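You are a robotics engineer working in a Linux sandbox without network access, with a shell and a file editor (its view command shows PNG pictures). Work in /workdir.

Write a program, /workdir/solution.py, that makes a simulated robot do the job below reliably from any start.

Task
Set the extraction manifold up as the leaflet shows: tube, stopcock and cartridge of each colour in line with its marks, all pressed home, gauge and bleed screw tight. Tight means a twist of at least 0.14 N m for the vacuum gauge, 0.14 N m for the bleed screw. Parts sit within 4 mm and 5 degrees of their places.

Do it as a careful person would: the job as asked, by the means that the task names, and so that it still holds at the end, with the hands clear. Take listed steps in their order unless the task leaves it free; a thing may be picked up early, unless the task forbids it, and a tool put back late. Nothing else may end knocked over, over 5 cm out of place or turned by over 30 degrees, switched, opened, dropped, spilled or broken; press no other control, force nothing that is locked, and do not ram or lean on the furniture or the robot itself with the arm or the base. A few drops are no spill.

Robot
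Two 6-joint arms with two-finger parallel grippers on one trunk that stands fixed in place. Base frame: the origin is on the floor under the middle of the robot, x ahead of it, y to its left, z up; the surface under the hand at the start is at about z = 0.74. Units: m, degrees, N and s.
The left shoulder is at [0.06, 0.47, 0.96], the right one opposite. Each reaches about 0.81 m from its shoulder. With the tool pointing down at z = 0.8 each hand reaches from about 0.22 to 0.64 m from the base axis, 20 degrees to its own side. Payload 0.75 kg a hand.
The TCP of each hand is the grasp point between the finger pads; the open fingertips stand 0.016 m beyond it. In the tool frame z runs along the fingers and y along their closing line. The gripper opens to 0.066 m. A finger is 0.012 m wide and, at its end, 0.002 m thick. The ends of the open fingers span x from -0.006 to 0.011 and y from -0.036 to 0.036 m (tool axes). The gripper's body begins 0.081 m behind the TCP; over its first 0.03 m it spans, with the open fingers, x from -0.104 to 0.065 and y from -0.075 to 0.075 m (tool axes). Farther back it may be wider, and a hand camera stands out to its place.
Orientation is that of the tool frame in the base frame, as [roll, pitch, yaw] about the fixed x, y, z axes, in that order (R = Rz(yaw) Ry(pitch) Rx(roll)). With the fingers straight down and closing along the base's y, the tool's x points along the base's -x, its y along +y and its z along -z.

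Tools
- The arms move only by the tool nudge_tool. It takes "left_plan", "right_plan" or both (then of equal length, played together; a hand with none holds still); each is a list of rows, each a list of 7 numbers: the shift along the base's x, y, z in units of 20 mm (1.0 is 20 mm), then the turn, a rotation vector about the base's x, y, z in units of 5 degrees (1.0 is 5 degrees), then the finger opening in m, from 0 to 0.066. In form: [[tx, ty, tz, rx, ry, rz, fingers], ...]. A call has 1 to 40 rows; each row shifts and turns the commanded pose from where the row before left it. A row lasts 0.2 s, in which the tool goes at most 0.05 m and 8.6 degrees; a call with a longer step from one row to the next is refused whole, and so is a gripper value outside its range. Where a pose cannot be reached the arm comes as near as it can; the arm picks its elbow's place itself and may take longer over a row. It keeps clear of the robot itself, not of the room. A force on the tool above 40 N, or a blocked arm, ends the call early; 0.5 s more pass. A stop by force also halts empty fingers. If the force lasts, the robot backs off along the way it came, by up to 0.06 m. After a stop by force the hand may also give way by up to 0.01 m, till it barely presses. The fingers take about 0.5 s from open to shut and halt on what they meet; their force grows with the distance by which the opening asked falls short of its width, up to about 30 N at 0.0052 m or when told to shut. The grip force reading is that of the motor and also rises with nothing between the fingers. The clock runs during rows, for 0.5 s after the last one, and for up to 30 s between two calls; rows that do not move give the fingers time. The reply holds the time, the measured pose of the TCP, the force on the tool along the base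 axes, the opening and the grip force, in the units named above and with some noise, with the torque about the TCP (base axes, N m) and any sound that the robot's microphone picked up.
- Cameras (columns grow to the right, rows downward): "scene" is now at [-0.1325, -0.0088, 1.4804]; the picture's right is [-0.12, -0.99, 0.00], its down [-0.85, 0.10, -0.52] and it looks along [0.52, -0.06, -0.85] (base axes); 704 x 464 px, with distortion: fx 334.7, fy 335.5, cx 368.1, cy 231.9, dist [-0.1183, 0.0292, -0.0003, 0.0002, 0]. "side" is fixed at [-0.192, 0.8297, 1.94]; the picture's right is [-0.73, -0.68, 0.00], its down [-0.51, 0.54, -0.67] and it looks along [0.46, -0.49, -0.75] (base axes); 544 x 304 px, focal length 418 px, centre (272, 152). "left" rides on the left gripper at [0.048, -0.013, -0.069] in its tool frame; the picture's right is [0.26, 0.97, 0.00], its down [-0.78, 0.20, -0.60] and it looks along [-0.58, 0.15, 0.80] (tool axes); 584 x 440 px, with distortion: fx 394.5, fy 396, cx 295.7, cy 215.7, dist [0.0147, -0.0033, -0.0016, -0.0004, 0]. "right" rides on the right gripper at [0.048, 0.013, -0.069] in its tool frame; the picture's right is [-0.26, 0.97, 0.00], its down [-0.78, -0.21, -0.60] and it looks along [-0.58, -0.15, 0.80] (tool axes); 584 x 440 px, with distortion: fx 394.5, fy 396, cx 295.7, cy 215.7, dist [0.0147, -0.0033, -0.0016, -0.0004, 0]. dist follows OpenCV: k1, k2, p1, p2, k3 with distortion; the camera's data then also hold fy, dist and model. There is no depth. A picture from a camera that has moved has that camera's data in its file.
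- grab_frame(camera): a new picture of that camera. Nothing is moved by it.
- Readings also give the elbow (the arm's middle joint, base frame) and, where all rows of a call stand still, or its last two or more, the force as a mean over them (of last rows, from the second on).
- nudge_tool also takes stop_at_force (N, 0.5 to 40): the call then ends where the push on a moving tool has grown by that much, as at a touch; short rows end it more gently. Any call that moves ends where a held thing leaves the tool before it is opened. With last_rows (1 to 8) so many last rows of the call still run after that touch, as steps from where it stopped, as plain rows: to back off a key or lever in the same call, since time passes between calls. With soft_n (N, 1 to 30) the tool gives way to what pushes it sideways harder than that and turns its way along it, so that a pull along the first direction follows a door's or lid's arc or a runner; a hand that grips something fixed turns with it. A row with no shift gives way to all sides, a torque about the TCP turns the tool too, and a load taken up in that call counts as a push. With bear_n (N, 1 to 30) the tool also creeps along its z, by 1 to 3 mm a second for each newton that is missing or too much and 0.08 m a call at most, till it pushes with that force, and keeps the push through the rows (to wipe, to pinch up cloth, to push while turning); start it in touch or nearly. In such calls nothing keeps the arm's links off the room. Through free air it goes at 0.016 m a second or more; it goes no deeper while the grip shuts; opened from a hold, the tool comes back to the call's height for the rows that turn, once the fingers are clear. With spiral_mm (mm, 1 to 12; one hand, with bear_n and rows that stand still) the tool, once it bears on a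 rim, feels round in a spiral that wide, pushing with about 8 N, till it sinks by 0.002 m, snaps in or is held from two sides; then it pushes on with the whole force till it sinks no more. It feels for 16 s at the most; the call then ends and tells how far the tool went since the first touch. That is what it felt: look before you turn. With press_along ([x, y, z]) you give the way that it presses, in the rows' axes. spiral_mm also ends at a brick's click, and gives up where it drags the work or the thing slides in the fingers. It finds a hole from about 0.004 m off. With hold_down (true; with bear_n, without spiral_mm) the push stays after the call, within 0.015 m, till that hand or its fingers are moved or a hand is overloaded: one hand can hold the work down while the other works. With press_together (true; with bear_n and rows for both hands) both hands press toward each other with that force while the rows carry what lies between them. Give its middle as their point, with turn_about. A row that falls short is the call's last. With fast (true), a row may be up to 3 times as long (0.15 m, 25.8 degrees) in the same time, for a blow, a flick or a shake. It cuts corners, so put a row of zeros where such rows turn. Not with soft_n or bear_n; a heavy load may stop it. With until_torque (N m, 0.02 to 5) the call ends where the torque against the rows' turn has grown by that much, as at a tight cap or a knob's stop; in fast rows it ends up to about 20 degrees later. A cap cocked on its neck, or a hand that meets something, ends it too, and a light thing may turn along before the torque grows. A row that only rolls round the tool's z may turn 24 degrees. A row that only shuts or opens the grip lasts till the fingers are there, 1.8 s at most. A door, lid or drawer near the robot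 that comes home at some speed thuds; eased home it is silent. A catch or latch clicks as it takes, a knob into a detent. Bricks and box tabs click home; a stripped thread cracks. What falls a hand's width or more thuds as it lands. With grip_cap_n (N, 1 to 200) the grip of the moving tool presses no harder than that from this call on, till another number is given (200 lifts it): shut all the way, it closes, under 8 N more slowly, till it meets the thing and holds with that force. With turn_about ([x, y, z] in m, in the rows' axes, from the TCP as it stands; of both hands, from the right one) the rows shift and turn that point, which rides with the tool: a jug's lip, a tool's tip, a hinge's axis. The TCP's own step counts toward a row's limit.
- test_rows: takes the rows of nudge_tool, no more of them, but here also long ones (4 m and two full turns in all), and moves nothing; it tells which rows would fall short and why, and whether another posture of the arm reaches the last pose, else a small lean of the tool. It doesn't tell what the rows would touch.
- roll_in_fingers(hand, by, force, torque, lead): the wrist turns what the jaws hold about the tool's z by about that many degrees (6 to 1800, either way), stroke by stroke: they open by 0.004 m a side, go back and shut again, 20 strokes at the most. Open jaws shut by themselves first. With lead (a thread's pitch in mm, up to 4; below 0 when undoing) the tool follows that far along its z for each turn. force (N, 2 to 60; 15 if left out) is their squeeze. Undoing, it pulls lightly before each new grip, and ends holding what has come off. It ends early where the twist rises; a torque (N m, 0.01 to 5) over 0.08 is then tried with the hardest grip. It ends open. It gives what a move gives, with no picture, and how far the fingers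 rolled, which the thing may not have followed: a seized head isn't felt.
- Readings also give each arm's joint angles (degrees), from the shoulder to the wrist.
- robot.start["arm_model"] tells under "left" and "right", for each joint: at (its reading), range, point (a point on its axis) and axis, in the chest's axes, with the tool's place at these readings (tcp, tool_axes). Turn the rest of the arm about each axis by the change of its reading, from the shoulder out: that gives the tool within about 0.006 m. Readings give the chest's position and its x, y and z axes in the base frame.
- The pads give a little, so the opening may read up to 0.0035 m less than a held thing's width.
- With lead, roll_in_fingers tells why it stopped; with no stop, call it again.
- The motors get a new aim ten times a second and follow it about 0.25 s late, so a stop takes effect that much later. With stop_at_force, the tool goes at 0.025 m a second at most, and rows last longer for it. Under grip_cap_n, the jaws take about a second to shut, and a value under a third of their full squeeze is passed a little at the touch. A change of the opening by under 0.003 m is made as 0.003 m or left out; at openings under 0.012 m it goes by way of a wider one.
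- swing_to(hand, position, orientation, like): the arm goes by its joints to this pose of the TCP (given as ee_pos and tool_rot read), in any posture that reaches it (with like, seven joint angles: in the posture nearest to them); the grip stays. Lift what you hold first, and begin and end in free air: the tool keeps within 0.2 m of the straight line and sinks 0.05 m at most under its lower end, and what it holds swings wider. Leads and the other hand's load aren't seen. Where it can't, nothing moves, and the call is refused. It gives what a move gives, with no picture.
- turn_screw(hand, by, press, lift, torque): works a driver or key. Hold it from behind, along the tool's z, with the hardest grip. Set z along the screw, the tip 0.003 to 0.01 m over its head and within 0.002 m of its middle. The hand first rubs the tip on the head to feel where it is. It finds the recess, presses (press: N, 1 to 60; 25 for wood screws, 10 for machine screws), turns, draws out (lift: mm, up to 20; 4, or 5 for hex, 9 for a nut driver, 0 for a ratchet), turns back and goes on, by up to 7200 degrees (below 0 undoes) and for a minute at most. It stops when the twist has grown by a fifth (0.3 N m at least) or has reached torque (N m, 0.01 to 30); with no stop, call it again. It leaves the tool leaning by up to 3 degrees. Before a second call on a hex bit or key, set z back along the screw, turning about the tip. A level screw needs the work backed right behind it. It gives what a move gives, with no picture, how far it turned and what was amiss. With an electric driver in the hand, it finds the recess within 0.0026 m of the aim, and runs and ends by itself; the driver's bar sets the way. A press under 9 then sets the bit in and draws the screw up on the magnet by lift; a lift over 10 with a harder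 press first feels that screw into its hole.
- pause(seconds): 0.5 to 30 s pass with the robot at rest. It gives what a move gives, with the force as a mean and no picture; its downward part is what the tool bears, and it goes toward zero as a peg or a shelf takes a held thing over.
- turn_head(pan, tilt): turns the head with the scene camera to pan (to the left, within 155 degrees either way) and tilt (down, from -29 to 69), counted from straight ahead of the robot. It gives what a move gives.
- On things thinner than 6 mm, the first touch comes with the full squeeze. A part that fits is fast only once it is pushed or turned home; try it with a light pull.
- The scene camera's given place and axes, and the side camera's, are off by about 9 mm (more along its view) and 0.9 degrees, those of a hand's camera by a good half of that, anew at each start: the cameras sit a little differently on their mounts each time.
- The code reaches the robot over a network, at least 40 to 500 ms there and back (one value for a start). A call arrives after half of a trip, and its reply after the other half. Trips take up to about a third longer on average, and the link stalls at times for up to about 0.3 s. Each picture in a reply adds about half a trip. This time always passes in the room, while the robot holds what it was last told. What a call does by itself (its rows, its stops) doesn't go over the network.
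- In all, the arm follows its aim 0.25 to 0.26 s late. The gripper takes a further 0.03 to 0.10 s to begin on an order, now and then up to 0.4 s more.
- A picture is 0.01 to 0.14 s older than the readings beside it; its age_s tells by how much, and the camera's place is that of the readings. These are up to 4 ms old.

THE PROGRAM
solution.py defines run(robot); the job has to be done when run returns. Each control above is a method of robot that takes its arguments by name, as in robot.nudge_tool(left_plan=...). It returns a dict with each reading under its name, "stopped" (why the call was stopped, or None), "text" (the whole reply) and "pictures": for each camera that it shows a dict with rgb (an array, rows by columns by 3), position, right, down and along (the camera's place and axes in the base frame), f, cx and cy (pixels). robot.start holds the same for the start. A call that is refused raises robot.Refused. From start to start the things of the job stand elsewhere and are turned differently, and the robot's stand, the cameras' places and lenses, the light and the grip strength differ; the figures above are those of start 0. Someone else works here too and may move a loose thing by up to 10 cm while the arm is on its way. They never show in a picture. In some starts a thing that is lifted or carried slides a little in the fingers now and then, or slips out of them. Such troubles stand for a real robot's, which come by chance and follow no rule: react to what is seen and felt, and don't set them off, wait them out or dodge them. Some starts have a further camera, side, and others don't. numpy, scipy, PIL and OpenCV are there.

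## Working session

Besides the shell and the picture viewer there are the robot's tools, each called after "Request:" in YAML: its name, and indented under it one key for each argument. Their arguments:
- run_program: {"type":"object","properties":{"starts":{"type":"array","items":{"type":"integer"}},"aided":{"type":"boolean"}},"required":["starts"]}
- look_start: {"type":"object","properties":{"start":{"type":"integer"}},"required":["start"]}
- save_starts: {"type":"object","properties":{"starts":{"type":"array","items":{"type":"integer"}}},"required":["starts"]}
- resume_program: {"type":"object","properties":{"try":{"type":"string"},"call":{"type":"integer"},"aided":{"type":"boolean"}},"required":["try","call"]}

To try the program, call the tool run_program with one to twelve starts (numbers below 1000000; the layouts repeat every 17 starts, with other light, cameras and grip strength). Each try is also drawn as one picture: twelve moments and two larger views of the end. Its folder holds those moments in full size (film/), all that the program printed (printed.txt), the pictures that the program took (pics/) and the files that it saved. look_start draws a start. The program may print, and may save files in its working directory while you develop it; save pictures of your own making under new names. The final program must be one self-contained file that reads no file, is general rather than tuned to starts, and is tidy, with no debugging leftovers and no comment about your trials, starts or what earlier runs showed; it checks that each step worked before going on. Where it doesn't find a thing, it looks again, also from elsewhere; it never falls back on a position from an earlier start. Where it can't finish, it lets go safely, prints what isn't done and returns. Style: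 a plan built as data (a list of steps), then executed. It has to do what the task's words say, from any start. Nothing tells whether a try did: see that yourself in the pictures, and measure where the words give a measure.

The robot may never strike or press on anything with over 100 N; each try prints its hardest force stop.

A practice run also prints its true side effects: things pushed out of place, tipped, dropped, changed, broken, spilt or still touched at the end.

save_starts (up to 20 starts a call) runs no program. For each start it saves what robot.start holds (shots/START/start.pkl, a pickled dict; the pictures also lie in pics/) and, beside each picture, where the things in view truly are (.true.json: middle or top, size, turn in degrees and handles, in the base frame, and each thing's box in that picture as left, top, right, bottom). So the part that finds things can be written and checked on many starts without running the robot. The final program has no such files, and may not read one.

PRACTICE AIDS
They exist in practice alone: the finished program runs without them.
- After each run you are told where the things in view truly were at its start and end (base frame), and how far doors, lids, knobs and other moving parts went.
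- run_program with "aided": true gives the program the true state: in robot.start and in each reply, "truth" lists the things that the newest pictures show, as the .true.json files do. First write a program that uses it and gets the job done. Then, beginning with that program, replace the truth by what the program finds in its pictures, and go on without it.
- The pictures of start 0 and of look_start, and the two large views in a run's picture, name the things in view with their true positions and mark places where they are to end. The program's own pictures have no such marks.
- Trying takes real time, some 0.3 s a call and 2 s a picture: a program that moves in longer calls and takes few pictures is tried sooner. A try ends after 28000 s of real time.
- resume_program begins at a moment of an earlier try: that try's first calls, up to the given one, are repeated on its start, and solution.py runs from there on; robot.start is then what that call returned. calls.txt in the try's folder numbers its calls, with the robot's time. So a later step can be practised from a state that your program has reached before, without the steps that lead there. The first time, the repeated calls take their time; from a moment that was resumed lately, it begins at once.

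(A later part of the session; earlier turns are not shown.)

```bash
cd /workdir/dev && ls -la && wc -l p*.py drun.py && cat b.sh
```

```text
total 1340
drwxr-xr-x 5 agent agent   4096 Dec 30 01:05 .
drwxr-xr-x 8 agent agent   4096 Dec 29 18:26 ..
-rw-r--r-- 1 agent agent  46001 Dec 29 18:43 TR.pkl
-rwxr-xr-x 1 agent agent    369 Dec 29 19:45 b.sh
drwxr-xr-x 2 agent agent   4096 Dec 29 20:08 bak5
drwxr-xr-x 2 agent agent   4096 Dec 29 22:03 bak6
drwxr-xr-x 2 agent agent   4096 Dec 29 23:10 bak7
-rw-r--r-- 1 agent agent   4381 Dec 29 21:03 dbg.py
-rw-r--r-- 1 agent agent   2228 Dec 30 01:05 drun.py
-rw-r--r-- 1 agent agent   1465 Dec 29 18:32 dv.py
-rw-r--r-- 1 agent agent    915 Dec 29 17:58 e1.py
-rw-r--r-- 1 agent agent   2469 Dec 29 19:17 e10.py
-rw-r--r-- 1 agent agent   1584 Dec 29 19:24 e11.py
-rw-r--r-- 1 agent agent   1306 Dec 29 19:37 e12.py
-rw-r--r-- 1 agent agent   1077 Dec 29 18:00 e2.py
-rw-r--r-- 1 agent agent   1401 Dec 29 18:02 e3.py
-rw-r--r-- 1 agent agent    902 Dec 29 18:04 e4.py
-rw-r--r-- 1 agent agent   1247 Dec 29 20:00 e40.py
-rw-r--r-- 1 agent agent    911 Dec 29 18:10 e5.py
-rw-r--r-- 1 agent agent   1713 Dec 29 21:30 e50.py
-rw-r--r-- 1 agent agent   1512 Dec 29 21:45 e51.py
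-rw-r--r-- 1 agent agent   1150 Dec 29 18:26 e6.py
-rw-r--r-- 1 agent agent   1231 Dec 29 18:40 e7.py
-rw-r--r-- 1 agent agent   2823 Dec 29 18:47 e8.py
-rw-r--r-- 1 agent agent   1110 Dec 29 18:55 e9.py
-rw-r--r-- 1 agent agent    322 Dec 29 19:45 ed.py
-rw-r--r-- 1 agent agent   2044 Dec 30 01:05 fl.py
-rw-r--r-- 1 agent agent   1825 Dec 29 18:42 geo.py
-rwxr-xr-x 1 agent agent    251 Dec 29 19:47 l.sh
-rw-r--r-- 1 agent agent    288 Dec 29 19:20 m.py
-rw-r--r-- 1 agent agent 838738 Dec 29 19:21 maps.pkl
-rwxr-xr-x 1 agent agent    245 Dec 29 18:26 mk.sh
-rw-r--r-- 1 agent agent    786 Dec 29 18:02 mont.py
-rw-r--r-- 1 agent agent  19839 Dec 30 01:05 p10_fitter.py
-rw-r--r-- 1 agent agent   9541 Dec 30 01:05 p11_crew.py
-rw-r--r-- 1 agent agent   2962 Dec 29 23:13 p1_base.py
-rw-r--r-- 1 agent agent   8369 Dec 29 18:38 p2_solids.py
-rw-r--r-- 1 agent agent  16573 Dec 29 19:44 p3_vision.py
-rw-r--r-- 1 agent agent   8686 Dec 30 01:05 p4_things.py
-rw-r--r-- 1 agent agent  11183 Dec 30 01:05 p5_arm.py
-rw-r--r-- 1 agent agent   4023 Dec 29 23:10 p6_bench.py
-rw-r--r-- 1 agent agent  11037 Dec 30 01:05 p7_hand.py
-rw-r--r-- 1 agent agent   5676 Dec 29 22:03 p8_racks.py
-rw-r--r-- 1 agent agent  13333 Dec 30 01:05 p9_plan.py
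-rw-r--r-- 1 agent agent    811 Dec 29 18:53 plot.py
-rwxr-xr-x 1 agent agent    338 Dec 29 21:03 s.sh
-rw-r--r-- 1 agent agent    707 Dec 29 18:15 t1.py
-rw-r--r-- 1 agent agent   1287 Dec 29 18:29 t10.py
-rw-r--r-- 1 agent agent   1877 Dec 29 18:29 t11.py
-rw-r--r-- 1 agent agent    530 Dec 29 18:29 t12.py
-rw-r--r-- 1 agent agent   1387 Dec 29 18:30 t13.py
-rw-r--r-- 1 agent agent   1563 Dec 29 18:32 t14.py
-rw-r--r-- 1 agent agent    795 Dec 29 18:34 t15.py
-rw-r--r-- 1 agent agent    402 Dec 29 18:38 t16.py
-rw-r--r-- 1 agent agent   1354 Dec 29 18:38 t17.py
-rw-r--r-- 1 agent agent   1251 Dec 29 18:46 t18.py
-rw-r--r-- 1 agent agent   2529 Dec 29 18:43 t19.py
-rw-r--r-- 1 agent agent   1127 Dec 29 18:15 t2.py
-rw-r--r-- 1 agent agent    478 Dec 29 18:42 t20.py
-rw-r--r-- 1 agent agent   1577 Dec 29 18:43 t21.py
-rw-r--r-- 1 agent agent   1941 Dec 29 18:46 t22.py
-rw-r--r-- 1 agent agent    197 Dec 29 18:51 t23.py
-rw-r--r-- 1 agent agent    723 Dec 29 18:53 t24.py
-rw-r--r-- 1 agent agent    755 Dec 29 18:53 t25.py
-rw-r--r-- 1 agent agent    472 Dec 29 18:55 t26.py
-rw-r--r-- 1 agent agent   1024 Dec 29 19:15 t27.py
-rw-r--r-- 1 agent agent    825 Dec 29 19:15 t28.py
-rw-r--r-- 1 agent agent   1140 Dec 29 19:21 t29.py
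-rw-r--r-- 1 agent agent   2474 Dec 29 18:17 t3.py
-rw-r--r-- 1 agent agent   3262 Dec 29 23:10 t30.py
-rw-r--r-- 1 agent agent    302 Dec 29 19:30 t31.py
-rw-r--r-- 1 agent agent    504 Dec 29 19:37 t32.py
-rw-r--r-- 1 agent agent    968 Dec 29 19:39 t33.py
-rw-r--r-- 1 agent agent   1502 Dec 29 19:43 t34.py
-rw-r--r-- 1 agent agent   1527 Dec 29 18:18 t4.py
-rw-r--r-- 1 agent agent   2579 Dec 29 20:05 t40.py
-rw-r--r-- 1 agent agent   1932 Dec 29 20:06 t41.py
-rw-r--r-- 1 agent agent   2850 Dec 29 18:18 t5.py
-rw-r--r-- 1 agent agent   1460 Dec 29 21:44 t50.py
-rw-r--r-- 1 agent agent   1659 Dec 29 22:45 t51.py
-rw-r--r-- 1 agent agent   1286 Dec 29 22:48 t52.py
-rw-r--r-- 1 agent agent    294 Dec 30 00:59 t53.py
-rw-r--r-- 1 agent agent    973 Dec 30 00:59 t54.py
-rw-r--r-- 1 agent agent    523 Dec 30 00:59 t55.py
-rw-r--r-- 1 agent agent   1251 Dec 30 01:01 t56.py
-rw-r--r-- 1 agent agent   2009 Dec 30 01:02 t57.py
-rw-r--r-- 1 agent agent    673 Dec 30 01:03 t58.py
-rw-r--r-- 1 agent agent    397 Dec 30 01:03 t59.py
-rw-r--r-- 1 agent agent   1588 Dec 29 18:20 t6.py
-rw-r--r-- 1 agent agent   2205 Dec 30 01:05 t60.py
-rw-r--r-- 1 agent agent   2279 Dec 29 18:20 t7.py
-rw-r--r-- 1 agent agent   1759 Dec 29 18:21 t8.py
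-rw-r--r-- 1 agent agent    195 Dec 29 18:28 t9.py
-rwxr-xr-x 1 agent agent    235 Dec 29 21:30 x.sh
-rw-r--r-- 1 agent agent   3937 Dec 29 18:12 x0.py
-rw-r--r-- 1 agent agent    591 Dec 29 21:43 xrun.py
   383 p10_fitter.py
   201 p11_crew.py
   109 p1_base.py
   161 p2_solids.py
   290 p3_vision.py
   175 p4_things.py
   209 p5_arm.py
    75 p6_bench.py
   225 p7_hand.py
   100 p8_racks.py
   231 p9_plan.py
    13 plot.py
    37 drun.py
  2209 total
#!/bin/bash
# b.sh [last step] [run call] -> dev solution.py
cd /workdir/dev; R=None; [ -n "$2" ] && R="'$(ls -d /workdir/runs/$2*/ | tail -1)ck$3.pkl'"
echo "RESUME, LAST = $R, ${1:-99}" > /tmp/cfg.py
./mk.sh p1_base.py p2_solids.py p3_vision.py p4_things.py p5_arm.py p6_bench.py p7_hand.py p8_racks.py p9_plan.py p10_fitter.py p11_crew.py dbg.py /tmp/cfg.py drun.py
```

```bash
cd /workdir/dev && cat p1_base.py p9_plan.py
```

```text
"""Sets up a vacuum extraction manifold with a two-armed robot.

The arms are soft and their readings are only roughly true, so every grasp and every insertion
is steered by the hand's own camera: solid models of the parts are fitted to the edges in its
pictures. The scene camera supplies a map of the bench, which is used to plan the grasps and to
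slide the tank to where the working arm reaches it.
"""
from collections import namedtuple
from contextlib import contextmanager
from itertools import islice, product

import cv2
import numpy as np
from scipy.optimize import least_squares, linear_sum_assignment
from scipy.sparse import csr_matrix
from scipy.sparse.csgraph import dijkstra
from scipy.spatial import ConvexHull
from scipy.spatial.distance import cdist
from scipy.spatial.transform import Rotation

MM = 0.001
BENCH = 0.74
UP = np.array([0.0, 0.0, 1.0])
COLOURS = ("red", "yellow", "green", "blue", "purple")


class Trouble(Exception):
    """A step could not be done."""


class Lost(Trouble):
    """A thing is not where the map has it."""

    def __init__(self, thing):
        super().__init__(f"the {thing.name} was not found")
        self.thing = thing


class Blocked(Trouble):
    """There is no way to bring the tank to where it is needed."""


class Dropped(Trouble):
    """A load has slipped out of the fingers."""


class Moved(Trouble):
    """A thing has turned up in another place, so that the way to it must be planned anew."""


# ----------------------------------------------------------------------------------------------
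# Poses: 4 x 4 matrices, metres and degrees
# ----------------------------------------------------------------------------------------------

def turn(vector):
    return cv2.Rodrigues(np.asarray(vector, float))[0]


def turn_vector(matrix):
    return Rotation.from_matrix(matrix).as_rotvec()


def pose(place=(0, 0, 0), rotation=None):
    result = np.eye(4)
    result[:3, 3] = place
    if rotation is not None:
        result[:3, :3] = rotation
    return result


def planar(x, y, yaw, z=0.0):
    return pose((x, y, z), turn(UP * np.radians(yaw)))


def lift(height):
    return pose(UP * height)


def inverse(frame):
    rotation = frame[:3, :3].T
    return pose(-rotation @ frame[:3, 3], rotation)


def apply(frame, points):
    return np.asarray(points, float) @ frame[:3, :3].T + frame[:3, 3]


def yaw_of(frame):
    return np.degrees(np.arctan2(frame[1, 0], frame[0, 0]))


def lean_of(frame):
    return np.degrees(np.arccos(np.clip(frame[2, 2], -1, 1)))


def wrap(angle):
    return (angle + 180) % 360 - 180


def unit(vectors):
    return vectors / (np.linalg.norm(vectors, axis=-1, keepdims=True) + 1e-12)


def tool_pose(place, heading, tilt=0.0):
    """The tool pointing down, then leant by tilt so that it points toward the heading."""
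    leant = turn((0, -np.radians(tilt), 0)) @ np.diag([-1.0, 1.0, -1.0])
    return pose(place, turn(UP * np.radians(heading)) @ leant)


# ----------------------------------------------------------------------------------------------
# Choosing grasps, and where the tank should stand
# ----------------------------------------------------------------------------------------------

# How high a thing is taken, how wide it is there and how far the fingers open for it (mm); from which
# sides (None if it is round) and with what tilts; how high over its seat it meets the mouth (mm).
Handling = namedtuple("Handling", "height width opening headings tilts entry")
HANDLING = {
    "carrier": Handling(54, 38, 56, (0, 180), (0, 8, 16, 24, -8, -16, -24), 89),
    "tube": Handling(67, 16, 25, None, (0, 8, 16, 24), 48),
    "lid": Handling(51, 26, 44, (0, 180), (0, 10, 20, 30, -10, -20, -30), 27),
    "gauge": Handling(30, 40, 54, None, (0, 10, 20, 30, 40), 1.5),
    "bleed screw": Handling(26, 25.4, 40, None, (0, 10, 20, 30, 40), 1.5),
    "stopcock": Handling(29, 12, 23, (90, 78, 102, 65, 115, -90, -65, -115), (0, 10, 20, 28, 35), 8),
    "cartridge": Handling(58, 15.6, 26, None, (0, 10, 20, 28, 35, 42), 8),
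}
HOVER = 30 * MM
# How much further than usual the pads go past a stopcock's axis, to keep off its handle.
OFF_HANDLE = 2.5 * MM
# Where the open tank may be taken by a wall: x, y, heading, the most tilt, and what a metre of way costs there.
Wall = namedtuple("Wall", "x y heading tilt price")
LONG_WALLS = [Wall(x * way, y, 90 - 90 * way, 40 if x == -100 else 28, 1 + abs(x) / 25)
              for x in (-100, -55, 0, 55, 100) for y in (-36, 36) for way in (1, -1)]
END_WALLS = [Wall(x, 0, heading, 40, 7) for x in (-137, 137) for heading in (90, -90)]
# At what distances of the tank from a rack the hand begins to be cramped there, and is badly so.
ELBOW_ROOM = {"tube": (0.04, -0.02), "cartridge": (0.08, -0.04), "stopcock": (0.1, 0.03), "gauge": (0.08, 0), "bleed screw": (0.08, 0)}
WALL_HEIGHT, REGRASP = 88, 0.3


def held_at(point, heading, tilt):
    """The tool's pose when its pads hold the point (mm)."""
    return tool_pose(np.array(point) * MM, heading, tilt) @ pose(-PAD)


def grips_for(kind):
    """The tool's poses in a thing's axes, each with a cost for being awkward."""
    handling = HANDLING[kind]
    for heading in handling.headings or (0,):
        for tilt in handling.tilts:
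            grip, awkward = held_at((0, 0, handling.height), heading, tilt), 0.15 * (tilt / 40) ** 2 + 0.05 * (tilt < 0)
            if kind == "stopcock":
                awkward += abs(wrap(heading - 90)) / 1000
                if heading > 0:
                    grip = pose(apply(planar(0, 0, heading), (OFF_HANDLE, 0, 0))) @ grip
            yield grip, awkward


class Stands:
    """Places and directions that a thing may have on the bench, as arrays that broadcast."""

    def __init__(self, x, y, yaw, limit=STRETCH):
        self.x, self.y, self.yaw, self.limit = x, y, yaw, limit

    @classmethod
    def at(cls, frame):
        return cls(*frame[:2, 3], yaw_of(frame))

    def place(self, point):
        cos, sin = np.cos(np.radians(self.yaw)), np.sin(np.radians(self.yaw))
        return self.x + cos * point[0] - sin * point[1], self.y + sin * point[0] + cos * point[1]

    def strain(self, hand, seat, grip, is_round=False, most_roll=150):
        """What it costs the hand to hold a thing at that seat of each stand; infinite if it cannot."""
        wrist = grip @ pose(-UP * hand.linkage.hand)
        x, y, z = hand.linkage.shoulder
        xs, ys = self.place((seat if is_round else seat @ wrist)[:3, 3])
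        away = np.hypot(xs - x, ys - y) + is_round * wrist[0, 3]
        stretch = np.hypot(away, BENCH + (seat @ wrist)[2, 3] - z) / (hand.linkage.upper + hand.linkage.fore)
        roll = 0 if is_round else wrap(np.degrees(np.arctan2(ys - y, xs - x)) - self.yaw - heading_of(seat @ grip))
        return np.where((stretch < self.limit) & (np.abs(roll) < most_roll), stretch_cost(stretch), np.inf)

    def room(self, free):
        """How far the tank at each stand is from the nearest place on the map that is not free."""
        distances = cv2.distanceTransform(np.pad(free, 1), cv2.DIST_L2, 5)[1:-1, 1:-1]
        distances = (distances - cv2.distanceTransform(1 - free, cv2.DIST_L2, 5)) * MAP_CELL
        least = np.inf
        for point in product(np.linspace(-0.14, 0.14, 13), (-0.039, 0, 0.039)):
            cells = [np.rint((v - corner) / MAP_CELL).astype(int).clip(0, count - 1)
                     for v, corner, count in zip(self.place(point), MAP_CENTRE - MAP_REACH, free.shape)]
            least = np.minimum(least, distances[cells[0], cells[1]])
        return least


def footprints(things, margin=0.0):
    """The cells of the map that the things stand on."""
    covered = np.zeros(np.rint(2 * MAP_REACH / MAP_CELL).astype(int), np.uint8)
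    for thing in things:
        cells = (apply(thing.frame, thing.outline(margin))[:, :2] - MAP_CENTRE + MAP_REACH) / MAP_CELL
        cv2.fillConvexPoly(covered, np.rint(cells[:, ::-1] * 16).astype(np.int32), 1, shift=4)
    return covered


def free_spot(bench, hand, grip):
    """A place at the side of the bench where a hand can set the carrier or the lid down."""
    xs, ys = np.arange(0.2, 0.62, 0.02), np.sign(hand.linkage.shoulder[1]) * np.arange(0.1, 0.66, 0.02)
    yaws = np.arange(0, 360, 15)
    stands = Stands(xs[:, None], ys, yaws[:, None, None], STRETCH - 0.04)
    room = stands.room(bench.ground & ~footprints(bench.things))
    inner = np.minimum(*[np.abs(stands.place((x, 0))[1]) for x in (-0.15, 0.15)])
    costs = stands.strain(hand, lift(0.04), grip, most_roll=100) + np.where(room > 0.025, 0.1 * np.abs(ys), np.inf)
    costs = costs + 0.3 * ramp(room, 0.07, 0.025) ** 2 + ramp(inner, 0.24, 0)
    if not np.isfinite(costs.min()):
        raise Trouble("there is no free place on the bench")
    k, i, j = np.unravel_index(costs.argmin(), costs.shape)
    return planar(xs[i], ys[j], yaws[k], BENCH)


class Errand(namedtuple("Errand", "kind source part target seat")):
    """A thing or a part of one (then source is its rack) that goes to a seat, given in the target's axes."""

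    @property
    def name(self):
        return f"{self.part.colour} {self.kind}" if self.kind in BANDS else self.kind

    @property
    def start(self):
        """Where it is, in its source's axes."""
        return self.source.seat(self.part) if self.part else np.eye(4)

    @property
    def entry(self):
        """How high over its seat it meets the mouth."""
        return self.target.size[2] * MM - self.seat[2, 3] if self.target.is_rack else HANDLING[self.kind].entry * MM

    def effort(self, hands, stands):
        """What the errand costs, at best, with the tank at each stand."""
        handling, best = HANDLING[self.kind], np.inf
        is_round, over = handling.headings is None, lift(self.entry + HOVER + STACKING[self.target.name]) @ self.seat
        for hand, (grip, awkward) in product(hands, grips_for(self.kind)):
            start = self.source.frame @ self.start
            if is_round:
                start = planar(*start[:2, 3], hand.bearing(start[:3, 3]), start[2, 3])
            fetch = max(hand.strain(lift(height) @ start @ grip) for height in (0, 0.04))
            if np.isfinite(fetch):
                best = np.minimum(best, fetch + awkward + stands.strain(hand, over, grip, is_round))
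        if self.part in (GAUGE, BLEED):
            upright = held_at((0, 0, handling.height), 0, 0)
            best = best + np.minimum(*[2 * stands.strain(hand, over, upright, True) for hand in hands])
        return best


class Stations:
    """Plans the moves of the open tank, on a grid of stands that has its present one in it."""

    def __init__(self, bench, hands):
        self.bench, self.hands = bench, hands
        (x, y), yaw = bench.tank.frame[:2, 3], yaw_of(bench.tank.frame)
        xs, ys = [v + 0.02 * np.arange(min(round((low - v) / 0.02), 0), max(round((high - v) / 0.02), 0) + 1)
                  for v, low, high in ((x, 0.26, 0.62), (y, -0.24, 0.24))]
        self.shape = (36, len(xs), len(ys))
        self.here = [np.ravel_multi_index((k, np.abs(xs - x).argmin(), np.abs(ys - y).argmin()), self.shape)
                     for k in (0, 18)]
        limit = np.full(self.shape, STRETCH - 0.02)
        limit.flat[self.here] = STRETCH
        self.stands = Stands(xs[:, None], ys, yaw + 10.0 * np.arange(36)[:, None, None], limit)

    def frame(self, index):
        k, i, j = np.unravel_index(index, self.shape)
        return planar(self.stands.x[i, 0], self.stands.y[j], self.stands.yaw[k, 0, 0], BENCH)

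    def next_move(self, phases):
        """Each phase is a list of errands. Returns whether the tank is better taken the other way round,
        and the first move as (hand, wall, frames), which is None if it may stay."""
        bench, costs = self.bench, 0.0
        for index in reversed(range(len(phases))):
            gone = [errand.source for phase in phases[:index] for errand in phase if not errand.part]
            obstacles = [t for t in bench.things if t not in bench.tank.stack and t not in gone]
            room = self.stands.room(bench.ground & ~footprints(obstacles) | footprints([bench.tank]))
            empty = bench.carrier in obstacles
            costs, leads, holds = self._spread(costs + self._cost(phases[index], room), room, LONG_WALLS + END_WALLS * empty)
        node = min(self.here[:1 + empty], key=lambda here: costs.flat[here])
        if not np.isfinite(costs.flat[node]):
            raise Blocked("there is no way to bring the tank within reach")
        turned, node, count, frames = node != self.here[0], leads[node], costs.size, []
        hold = holds[node // count - 1] if node >= count else None
        while node >= count:
            frames.append(self.frame(node % count))
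            node = leads[node]
        return turned, hold and (*hold, frames)

    def _cost(self, errands, room):
        """The cost of a phase at each stand; the hands need some room round the racks they take from."""
        cost = 0.3 * ramp(room, 0.02, -0.01) ** 2
        for kind in {errand.kind for errand in errands}:
            alike = sorted((e for e in errands if e.kind == kind), key=lambda e: e.seat[0, 3])
            cost = cost + np.maximum(*[e.effort(self.hands, self.stands) for e in (alike[0], alike[-1])])
            if alike[0].part:
                apart = self.stands.room(1 - footprints([alike[0].source]))
                cost = cost + ramp(apart, *ELBOW_ROOM[kind]) ** 2
        return cost

    def _spread(self, goal_costs, room, walls):
        """The least cost from each stand on, by way of holds on the tank's walls and the moves they allow.
        Nodes are the stands, first with no hold and then with each; leads gives the next node on the way."""
        count, cells = goal_costs.size, np.arange(goal_costs.size).reshape(self.shape)
        toll = np.where(room > -0.015, 1 + 60 * ramp(room, 0.025, -0.015) ** 3, np.inf)
        holds, edges = [], []
        for hand, wall in product(self.hands, walls):
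            grip = held_at((wall.x, wall.y, WALL_HEIGHT + 15), wall.heading, wall.tilt)
            strain = self.stands.strain(hand, np.eye(4), grip, most_roll=115)
            rate = (toll * (wall.price + 3 * strain)).ravel()
            holds.append((hand, wall))
            first, able = len(holds) * count, np.flatnonzero(np.isfinite(rate))
            edges += [(able + first, able, REGRASP + strain.flat[able]), (able, able + first, np.full(len(able), 1e-6))]
            for step in ((1, 0, 0), (0, 1, 0), (0, 0, 1), (0, 1, 1), (0, 1, -1)):
                others = np.roll(np.pad(cells, ((0, 0), (1, 1), (1, 1)), constant_values=-1), step, (0, 1, 2))
                others = others[:, 1:-1, 1:-1].ravel()[able]
                joined = (others >= 0) & np.isfinite(rate[others])
                ends = able[joined], others[joined]
                weights = 0.01 * np.linalg.norm(step) * (rate[ends[0]] + rate[ends[1]])
                edges += [(ends[0] + first, ends[1] + first, weights), (ends[1] + first, ends[0] + first, weights)]
        goal, goals = (len(holds) + 1) * count, np.flatnonzero(np.isfinite(goal_costs))
        edges.append((np.full(len(goals), goal), goals, goal_costs.flat[goals] + 1e-6))
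        sources, targets, weights = map(np.concatenate, zip(*edges))
        costs, leads = dijkstra(csr_matrix((weights, (sources, targets)), (goal + 1, goal + 1)), indices=goal,
                                return_predecessors=True)
        return costs[:count].reshape(self.shape), np.where(leads == goal, -1, leads), holds


def errands_for(bench):
    """For each kind of thing, the errands that are still to be done."""
    errands = {kind: [] for kind in HANDLING}
    for thing in (bench.carrier, bench.lid):
        if thing not in bench.tank.stack:
            errands[thing.name].append(Errand(thing.name, thing, None, bench.tank, lift(STACKING[thing.name])))
    for rack in bench.racks:
        for part in rack.holds:
            target, z = bench.carrier if part.kind == "tube" else bench.lid, SEATS[part.kind]
            x = (COLOURS.index(part.colour) - 2) * PORT_PITCH if part.kind in BANDS else THREAD_X * (1 - 2 * (part == GAUGE))
            errands[part.kind].append(Errand(part.kind, rack, part, target, pose((x * MM, 0, z * MM))))
    return errands
```

```bash
cd /workdir/dev && cat p10_fitter.py
```

```text
# ----------------------------------------------------------------------------------------------
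# Fetching and fitting
# ----------------------------------------------------------------------------------------------

# One way to do an errand: the thing's pose in its source's and its target's axes, and the tool's in its own.
Choice = namedtuple("Choice", "cost hand errand start seat grip")
# The forces (N) tried on a push fit: while it is held, and then with the fingertips on its top.
HELD_PRESSES, TOP_PRESSES = (10, 16, 21, 26), (22, 27, 32)
# How deep (mm) it must have entered before each of the former, and after the last.
DEPTHS = (0.7, 0.7, 2.5, 3, 3)
# Where a part is set down in search of its hole, one try after the other (mm ahead and to the left).
PECKS = ((0, 0), (-1.2, 0), (0, 1.2), (0, -1.2), (1.2, 0), (-1.8, 1.8), (-1.8, -1.8), (-2.8, 0))
# The twist (N m, beyond the wrist's friction) that ends a stroke, that is aimed at, and that will do.
SNUG, TIGHT, TIGHT_ENOUGH = 0.15, 0.24, 0.17
# The camera looks forward past the fingertips, so it sees more of what is below from a little way back.
STEP_BACK = pose((20 * MM, 0, -5 * MM))


class Fitter(Hand):
    """A hand that takes things from their places and fits them."""

    choice, tried = None, ()

    def send(self, aims, **options):
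        stopped = super().send(aims, **options)
        if self.load and not self.opening and not self.holds(HANDLING[self.choice.errand.kind].width):
            raise Dropped(f"the {self.choice.errand.name} has slipped out of the fingers")
        return stopped

    def best_turn(self, errand, thing, place, grip, rise):
        """What it costs to hold the errand's thing at a place on another, and that place turned as is best."""
        handling, points = HANDLING[errand.kind], hand_points(HANDLING[errand.kind].opening * MM)
        best = (np.inf, place)
        for angle in (0,) if handling.headings else range(0, 360, 15):
            turned = place @ planar(0, 0, angle)
            tool = thing.frame @ turned @ grip
            cost = max(self.strain(tool), self.strain(lift(rise) @ tool))
            if cost < best[0] and errand.part:
                cost += 0.6 * ramp(self.clearance([tool, lift(0.02) @ tool], points), 6 * MM, -2 * MM) ** 2
            best = min(best, (cost, turned), key=lambda option: option[0])
        return best

    def best_seat(self, errand, grip):
        return self.best_turn(errand, errand.target, errand.seat, grip, errand.entry + HOVER / 2)

    def choose(self, errand):
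        """The best way for this hand to do an errand."""
        choices, start = [], errand.start
        with errand.source.lacking(errand.part):
            for grip, awkward in grips_for(errand.kind):
                awkward += 0.08 * sum(np.allclose(grip, c.grip) for c in self.tried if c.errand.name == errand.name)
                fetch, turned = self.best_turn(errand, errand.source, start, grip, 0.04)
                fit, seat = self.best_seat(errand, grip)
                choices.append(Choice(awkward + fetch + fit, self, errand, turned, seat, grip))
        return min(choices, key=lambda choice: choice.cost)

    def approach(self, thing, goal, focus, heights, point):
        """Comes down toward the pose goal() by the given heights over it, with a look at the thing from each."""
        def vantage():
            return self.vantage(lift(heights[0]) @ goal(), apply(thing.frame, focus))

        self.travel(vantage()[0])
        self.look(thing, focus, first=True)
        self.line_up(thing, lambda: lift(heights[1]) @ goal(), focus, point, 4 * MM, vantage()[1])
        self.line_up(thing, lambda: lift(heights[2]) @ goal(), focus, point, 1.3 * MM)

    def line_up(self, thing, goal, focus, point, within, *way):
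        """Moves and looks by turns until a point of the tool is where the pose goal() puts it."""
        for attempt in range(5):
            self.go(*way[attempt:], goal(), within=within, step=10 * MM, point=point)
            self.look(thing, focus)
            if self.miss(goal(), point) < within * (1 + 0.3 * attempt):
                return
        raise Trouble(f"the {self.side} hand does not get into line with the {thing.name}")

    def holds(self, width):
        return abs(self.width + 1.5 * MM - width * MM) < 3 * MM

    def close_on(self, name, width):
        opening = self.opening
        self.grip(0)
        if not self.holds(width):
            self.grip(opening)
            raise Trouble(f"the {name} is not between the fingers")

    def rise(self, height=0.05):
        self.go(self.within_reach(lift(height) @ self.tool), step=10 * MM, within=12 * MM)

    def lower(self, target):
        """Goes gently down to a pose that something may keep it from."""
        self.glide(target, step=5 * MM, free=False)

    def let_go(self, opening, height=0.05):
        self.grip(opening)
        self.load = self.choice = None
        self.rise(height)

    def fetch(self, choice):
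        errand, source, handling = choice.errand, choice.errand.source, HANDLING[choice.errand.kind]
        focus = apply(choice.start @ choice.grip, PAD)
        self.opening, self.tried = handling.opening * MM, (*self.tried, choice)
        self.approach(source, lambda: source.frame @ choice.start @ choice.grip, focus, (0.065, 0.035, 0), PAD)
        grip = inverse(self.tool) @ source.frame @ choice.start
        self.close_on(errand.name, handling.width)
        if errand.part:
            model = Model(part_solids(errand.part))
            del source.holds[errand.part]
        else:
            model, source.frame = source.model, None
        self.load, self.choice = Load(model, grip, grip), choice
        self.rise()
        self.regard_load(self.picture())

    def set_down(self):
        """Sets the carrier or the lid in the hand down at the side of the bench."""
        thing = self.choice.errand.source
        frame = free_spot(self.bench, self, inverse(self.load.grip))
        log('SPOT', fmt(frame))  #D
        self.travel(lift(0.025) @ frame @ inverse(self.load.grip))
        self.regard_load(self.picture())
        self.lower(lift(-3 * MM) @ frame @ inverse(self.load.grip))
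        self.ease()
        thing.frame = frame
        self.let_go(HANDLING[thing.name].opening * MM)
        self.inspect(thing)

    def put_back(self):
        """Gets rid of the load: a part goes back into its rack."""
        errand, start = self.choice.errand, self.choice.start
        if not errand.part:
            return self.set_down()
        self.choice = self.choice._replace(errand=errand._replace(target=errand.source, seat=start))
        self.insert(errand.source, start)

    def load_over(self, frame):
        """How high the load is over the given pose."""
        self.regard_load(self.picture())
        log('load', fmt(inverse(frame) @ self.tool @ self.load.grip), 'slid', fmt(self.choice.grip @ self.load.grip))  #D
        return (self.tool @ self.load.grip - frame)[2, 3]

    def insert(self, target, seat):
        """Lowers the part in the hand into its hole, makes it fast there as its kind needs, and leaves it."""
        errand, shift = self.choice.errand, PECKS[0]
        enter = self.snap_in if errand.kind in BANDS else self.thread_in
        if errand.kind == "tube" or target.is_rack:
            enter = self.slide_in
        mouth, heights = seat[:3, 3] + UP * errand.entry, errand.entry + np.array([HOVER, 15 * MM, 4 * MM])

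        def goal():
            tool = target.frame @ seat @ inverse(self.load.grip)
            return pose(apply(planar(0, 0, heading_of(tool)), np.r_[shift, 0] * MM)) @ tool

        self.approach(target, goal, mouth, heights, self.load.grip[:3, 3])
        self.snapped = False
        for shift in PECKS:
            if shift != PECKS[0]:
                self.line_up(target, lambda: lift(heights[2]) @ goal(), mouth, self.load.grip[:3, 3], 1.3 * MM)
            log('over', shift, fmt(inverse(target.frame @ seat) @ self.tool @ self.load.grip)); rel(target.name, errand.name)  #D
            if enter(errand, seat, goal()):
                break
        else:
            raise Trouble(f"the {errand.name} does not go into its hole")
        rel(target.name, errand.name)  #D
        target.holds[errand.part] = tuple(seat[[0, 2], 3] / MM)
        self.let_go(HANDLING[errand.kind].opening * MM, 0.025)
        if self.check_part(target, errand.part) is None:
            self.travel(self.vantage(self.tool, apply(target.frame, mouth))[0])
            if self.check_part(target, errand.part) is None:
                del target.holds[errand.part]
                raise Dropped(f"the {errand.name} has not stayed in its place")
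        rel(target.name, errand.name)  #D
        if enter == self.snap_in and not self.snapped:
            self.press_top(target, errand.part)
        self.rise(0.025)

    def slide_in(self, errand, seat, goal):
        """Lowers a tube through its mouth and down to its seat; tells whether it got there."""
        for height, allowed in ((errand.entry - 12 * MM, errand.entry - 4 * MM), (-1.5 * MM, 4.5 * MM)):
            self.lower(lift(height) @ goal)
            if self.load_over(errand.target.frame @ seat) > allowed:
                self.lower(lift(errand.entry + 5 * MM) @ goal)
                return False
        self.ease()
        return True

    def snap_in(self, errand, seat, goal):
        """Sets a push fit on its hole; if it enters, presses it upright, harder and harder until it snaps home.
        Tells whether it has entered."""
        target = errand.target
        self.push(lift(errand.entry - 2 * MM) @ goal, 5)
        for force, depth in zip(HELD_PRESSES + (0,), DEPTHS):
            if self.snapped:
                break
            self.glance(target, seat[:3, 3] + UP * errand.entry)
            height = (self.tool @ self.load.grip - target.frame @ seat)[2, 3]
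            log('load', fmt(inverse(target.frame @ seat) @ self.tool @ self.load.grip), 'slid', fmt(self.choice.grip @ self.load.grip)); rel(target.name, errand.name)  #D
            if height > errand.entry - depth * MM and not self.tug(target, seat):
                return False
            if force:
                self.push(lift(height) @ target.frame @ seat @ inverse(self.load.grip), force)
                log('PUSH', force, self.snapped)  #D
        self.ease()
        return True

    def thread_in(self, errand, seat, goal):
        """Sets a screw on its hole and gives it a short turn; tells whether the thread has caught."""
        self.lower(lift(-3 * MM) @ goal)
        self.load_over(errand.target.frame @ seat)  #D
        axis = pose((errand.target.frame @ seat)[:3, 3])
        self.lower(axis @ planar(0, 0, -25) @ inverse(axis) @ lift(-3 * MM) @ goal)
        caught = self.tug(errand.target, seat)
        if caught:
            self.ease()
        return caught

    def tug(self, target, seat):
        """Pulls the part up out of its hole. If its target comes along instead, it sets both down again and
        returns True."""
        before = self.tool
        for height in (10 * MM, 15 * MM, 20 * MM):
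            self.lower(lift(height) @ before)
            picture, risen = self.picture(), (self.tool - before)[2, 3]
            self.regard_load(picture)
            fit = Fit(picture, target.model, self.scene(target.model), lift(risen / 2) @ target.frame,
                      (1, 1, 5, 1, 1.5, 0.5), seat[:3, 3], (24, 8, 4))
            log('TUG', 'risen %.1f lid %.1f' % (risen * 1e3, risen * 500 + fit.change[2] * 1e3), fmt(inverse(fit.frame @ seat) @ self.tool @ self.load.grip))  #D
            if risen / 2 + fit.change[2] > max(2 * MM, risen / 3):
                break
            if (self.tool @ self.load.grip - fit.frame @ seat)[2, 3] > self.choice.errand.entry + 2 * MM:
                return False
        self.push(before, 5)
        return True

    def press_top(self, lid, part):
        """Presses a push fit that stands in its hole home with the tips of the shut fingers."""
        top = apply(lid.seat(part), UP * Model(part_solids(part)).corners[:, 2].max())
        tilt = 180 - lean_of(self.tool)
        tips = np.array([3.5 + min(tilt, 5), 0, 16]) * MM
        rotation = self.tool[:3, :3]

        def goal():
            return pose(apply(lid.frame, top), rotation) @ pose(-tips)

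        self.go(lift(0.015) @ goal(), step=10 * MM, within=4 * MM)
        self.grip(0)
        for force in TOP_PRESSES:
            self.line_up(lid, lambda: lift(5 * MM) @ goal(), top, tips, 1.3 * MM)
            self.push(goal(), force)
            log('TOP', force, self.snapped, (self.tool - goal())[:3, 3].round(4) * 1e3)  #D
            if self.snapped:
                break
        self.rise(0.015)
        self.grip(HANDLING[part.kind].opening * MM)
        if not self.snapped:
            raise Trouble(f"the {part.colour} {part.kind} does not snap home")

    def check_part(self, thing, part):
        """How a part stands to its seat; None if it is not seen there."""
        seat = thing.seat(part)
        with thing.lacking(part):
            picture = self.glance(thing, seat[:3, 3]).matches.picture
            fit = Fit(picture, Model(part_solids(part)), self.scene(None), thing.frame @ seat, (1, 1, 4, 2, 2, 8),
                      searches=(24, 10, 6, 4))
        log('CHECK', part.kind, fmt(inverse(thing.frame @ seat) @ fit.frame), 's%.2f' % fit.support)  #D
        return inverse(thing.frame @ seat) @ fit.frame if fit.support > 0.35 else None

    def tighten(self, lid, part):
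        """Turns a screw that stands in its thread, stroke by stroke, until it is tight."""
        handling, x = HANDLING[part.kind], lid.holds[part][0]
        heading = self.bearing(apply(lid.frame, (x * MM, 0, 0))) + 80 - yaw_of(lid.frame)
        grip = tool_pose(UP * (handling.height + 5) * MM, heading)

        def goal():
            return lid.frame @ lid.seat(part) @ grip

        self.opening, frictions, nips = handling.opening * MM, [], 0
        self.approach(lid, goal, apply(lid.seat(part), UP * 0.03), (0.06, 0.03, 0), PAD)
        for _ in range(24):
            self.close_on(part.kind, handling.width)
            stopped, twist = self.roll(range(4, 161, 4), force=2, until_torque=SNUG)
            friction = np.median(frictions or [0.06])
            log('STROKE %.2f' % twist, 'z%.1f' % lid.holds[part][1], bool(stopped))  #D
            if stopped or twist > friction + SNUG:
                tight = self.nip(friction) > TIGHT_ENOUGH
            else:
                tight, frictions = False, frictions + [twist]
            self.grip(handling.opening * MM)
            self.go(goal(), within=2.5 * MM)
            off = self.check_part(lid, part)
            if off is not None:
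                lid.holds[part] = (x, lid.holds[part][1] + 0.7 * off[2, 3] / MM)
            if tight and lid.holds[part][1] < THREAD_END + 2.5:
                lid.holds[part] = (x, THREAD_END)
                return self.rise()
            nips += tight
            if nips > 2:
                break
            if self.miss(goal()) > 1.7 * MM:
                self.go(goal(), within=1.7 * MM)
        raise Trouble(f"the {part.kind} does not come tight in its seat")

    def nip(self, friction):
        """Turns on in small steps; returns the twist that the screw has taken."""
        twists = [self.roll([3] * 3)[1] - friction]
        while len(twists) < 9 and np.mean(twists[-2:]) < TIGHT or len(twists) < 2:
            twists.append(self.roll([3] * 3)[1] - friction)
        log('NIP', np.round(twists, 2), 'friction %.2f' % friction)  #D
        return np.mean(twists[-2:])

    def limb(self, tool):
        """Points along the gripper and the forearm."""
        body, wrist = apply(tool, [-UP * 0.09, -UP * self.linkage.hand])
        return np.vstack([np.linspace(body, wrist, 4), np.linspace(wrist, self.linkage.shoulder + UP * 0.25, 8)])

    def viewpoints(self, thing, height, distances, shunned=None):
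        """Poses from which all of a thing shows, the best first; they keep away from the shunned points."""
        place, rated = thing.frame[:3, 3] + UP * height, []
        for swing, tilt, distance in product(range(-60, 61, 20), (30, 20, 10), distances):
            heading = self.bearing(place) + swing
            view = self.view(place, heading, tilt, distance)
            cost = self.strain(view) + abs(swing) / 250 - tilt / 100 + distance
            cost += 0.4 * np.cos(np.radians(heading - yaw_of(thing.frame))) ** 2
            if shunned is not None and cdist(self.limb(view), shunned).min() < 0.25:
                continue
            if np.isfinite(cost):
                rated.append((cost, heading, view))
        while rated:
            _, heading, view = min(rated, key=lambda rating: rating[0])
            rated = [rating for rating in rated if abs(rating[1] - heading) > 1]
            yield view

    def seek(self, thing):
        """Where a thing is, from a view of all of it."""
        if not self.load:
            self.opening = WIDEST
        for view in islice(self.viewpoints(thing, 0.04, (0.3, 0.34)), 3):
            self.travel(view, within=10 * MM)
            fit = self.find(self.picture(), thing)
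            if fit:
                return fit.frame
        raise Lost(thing)

    def inspect(self, thing):
        self.settle(thing, self.seek(thing))

    def watch(self, holder, tank):
        """From where it is, sees how the other hand's load stands to the tank, and places the tank on the
        map by that. Tells whether it saw both."""
        picture, (model, grip, _) = self.picture(), holder.load
        grasp, rim = fingers(holder.width), UP * TANK_RIM * MM
        load = Fit(picture, model, self.scene(None) + [(grasp, holder.tool)], holder.tool @ grip,
                   (5, 5, 5, 1.5, 1.5, 2), inverse(grip)[:3, 3], (20, 8, 4))
        others = [(model, load.frame), (grasp, load.frame @ inverse(grip))]
        fit = sound(load) and self.find(picture, tank, rim, FIRST_LOOK, others)
        if fit: log('link', (load.change[:3] * 1e3).round(1), 'rel', fmt(inverse(fit.frame) @ load.frame)); rel('tank', holder.choice.errand.kind)  #D
        if fit and holder.settle(tank, holder.tool @ grip @ inverse(load.frame) @ fit.frame, rim) > MOVED:
            raise Moved("the tank has moved")
        return bool(fit)

    def shift_tank(self, tank, wall, frames):
        """Takes the open tank by a wall and carries it, just off the bench, through the frames."""
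        frames = [tank.frame] + frames[1:]
        grips = [held_at((wall.x, wall.y, WALL_HEIGHT), wall.heading, tilt) for tilt in np.linspace(0, wall.tilt, 5)]
        grip = min(grips, key=lambda grip: 0.1 * (1 + grip[2, 2]) / 0.25 + max(
            stretch_cost(self.stretch(lift(0.02) @ frame @ grip)) for frame in frames))
        self.opening = 26 * MM
        self.travel(self.within_reach(lift(0.06) @ tank.frame @ grip @ STEP_BACK))
        marker = tank.stack[-1]
        fit = Fit(self.picture(), marker.model, self.scene(marker.model), marker.frame, **FIRST_LOOK)
        if fit.support < 0.5 or self.settle(marker, fit.frame) > MOVED:
            raise Lost(marker)
        self.go(lift(0.025) @ tank.frame @ grip, step=10 * MM, within=3 * MM)
        self.go(tank.frame @ grip, step=10 * MM)
        self.close_on("tank's wall", 6.5)
        if self.glide(*[lift(0.02) @ frame @ grip for frame in frames], step=10 * MM, free=False):
            reached = self.tool @ inverse(grip)
            frames.append(planar(*reached[:2, 3], yaw_of(reached), BENCH))
        self.lower(frames[-1] @ grip)
        self.ease()
        tank.move_to(self.tool @ inverse(grip))
        self.let_go(22 * MM)
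        self.inspect(tank.stack[-1])
        log('goal', fmt(frames[-1]), 'tank', fmt(tank.frame)); truth('tank')  #D
```

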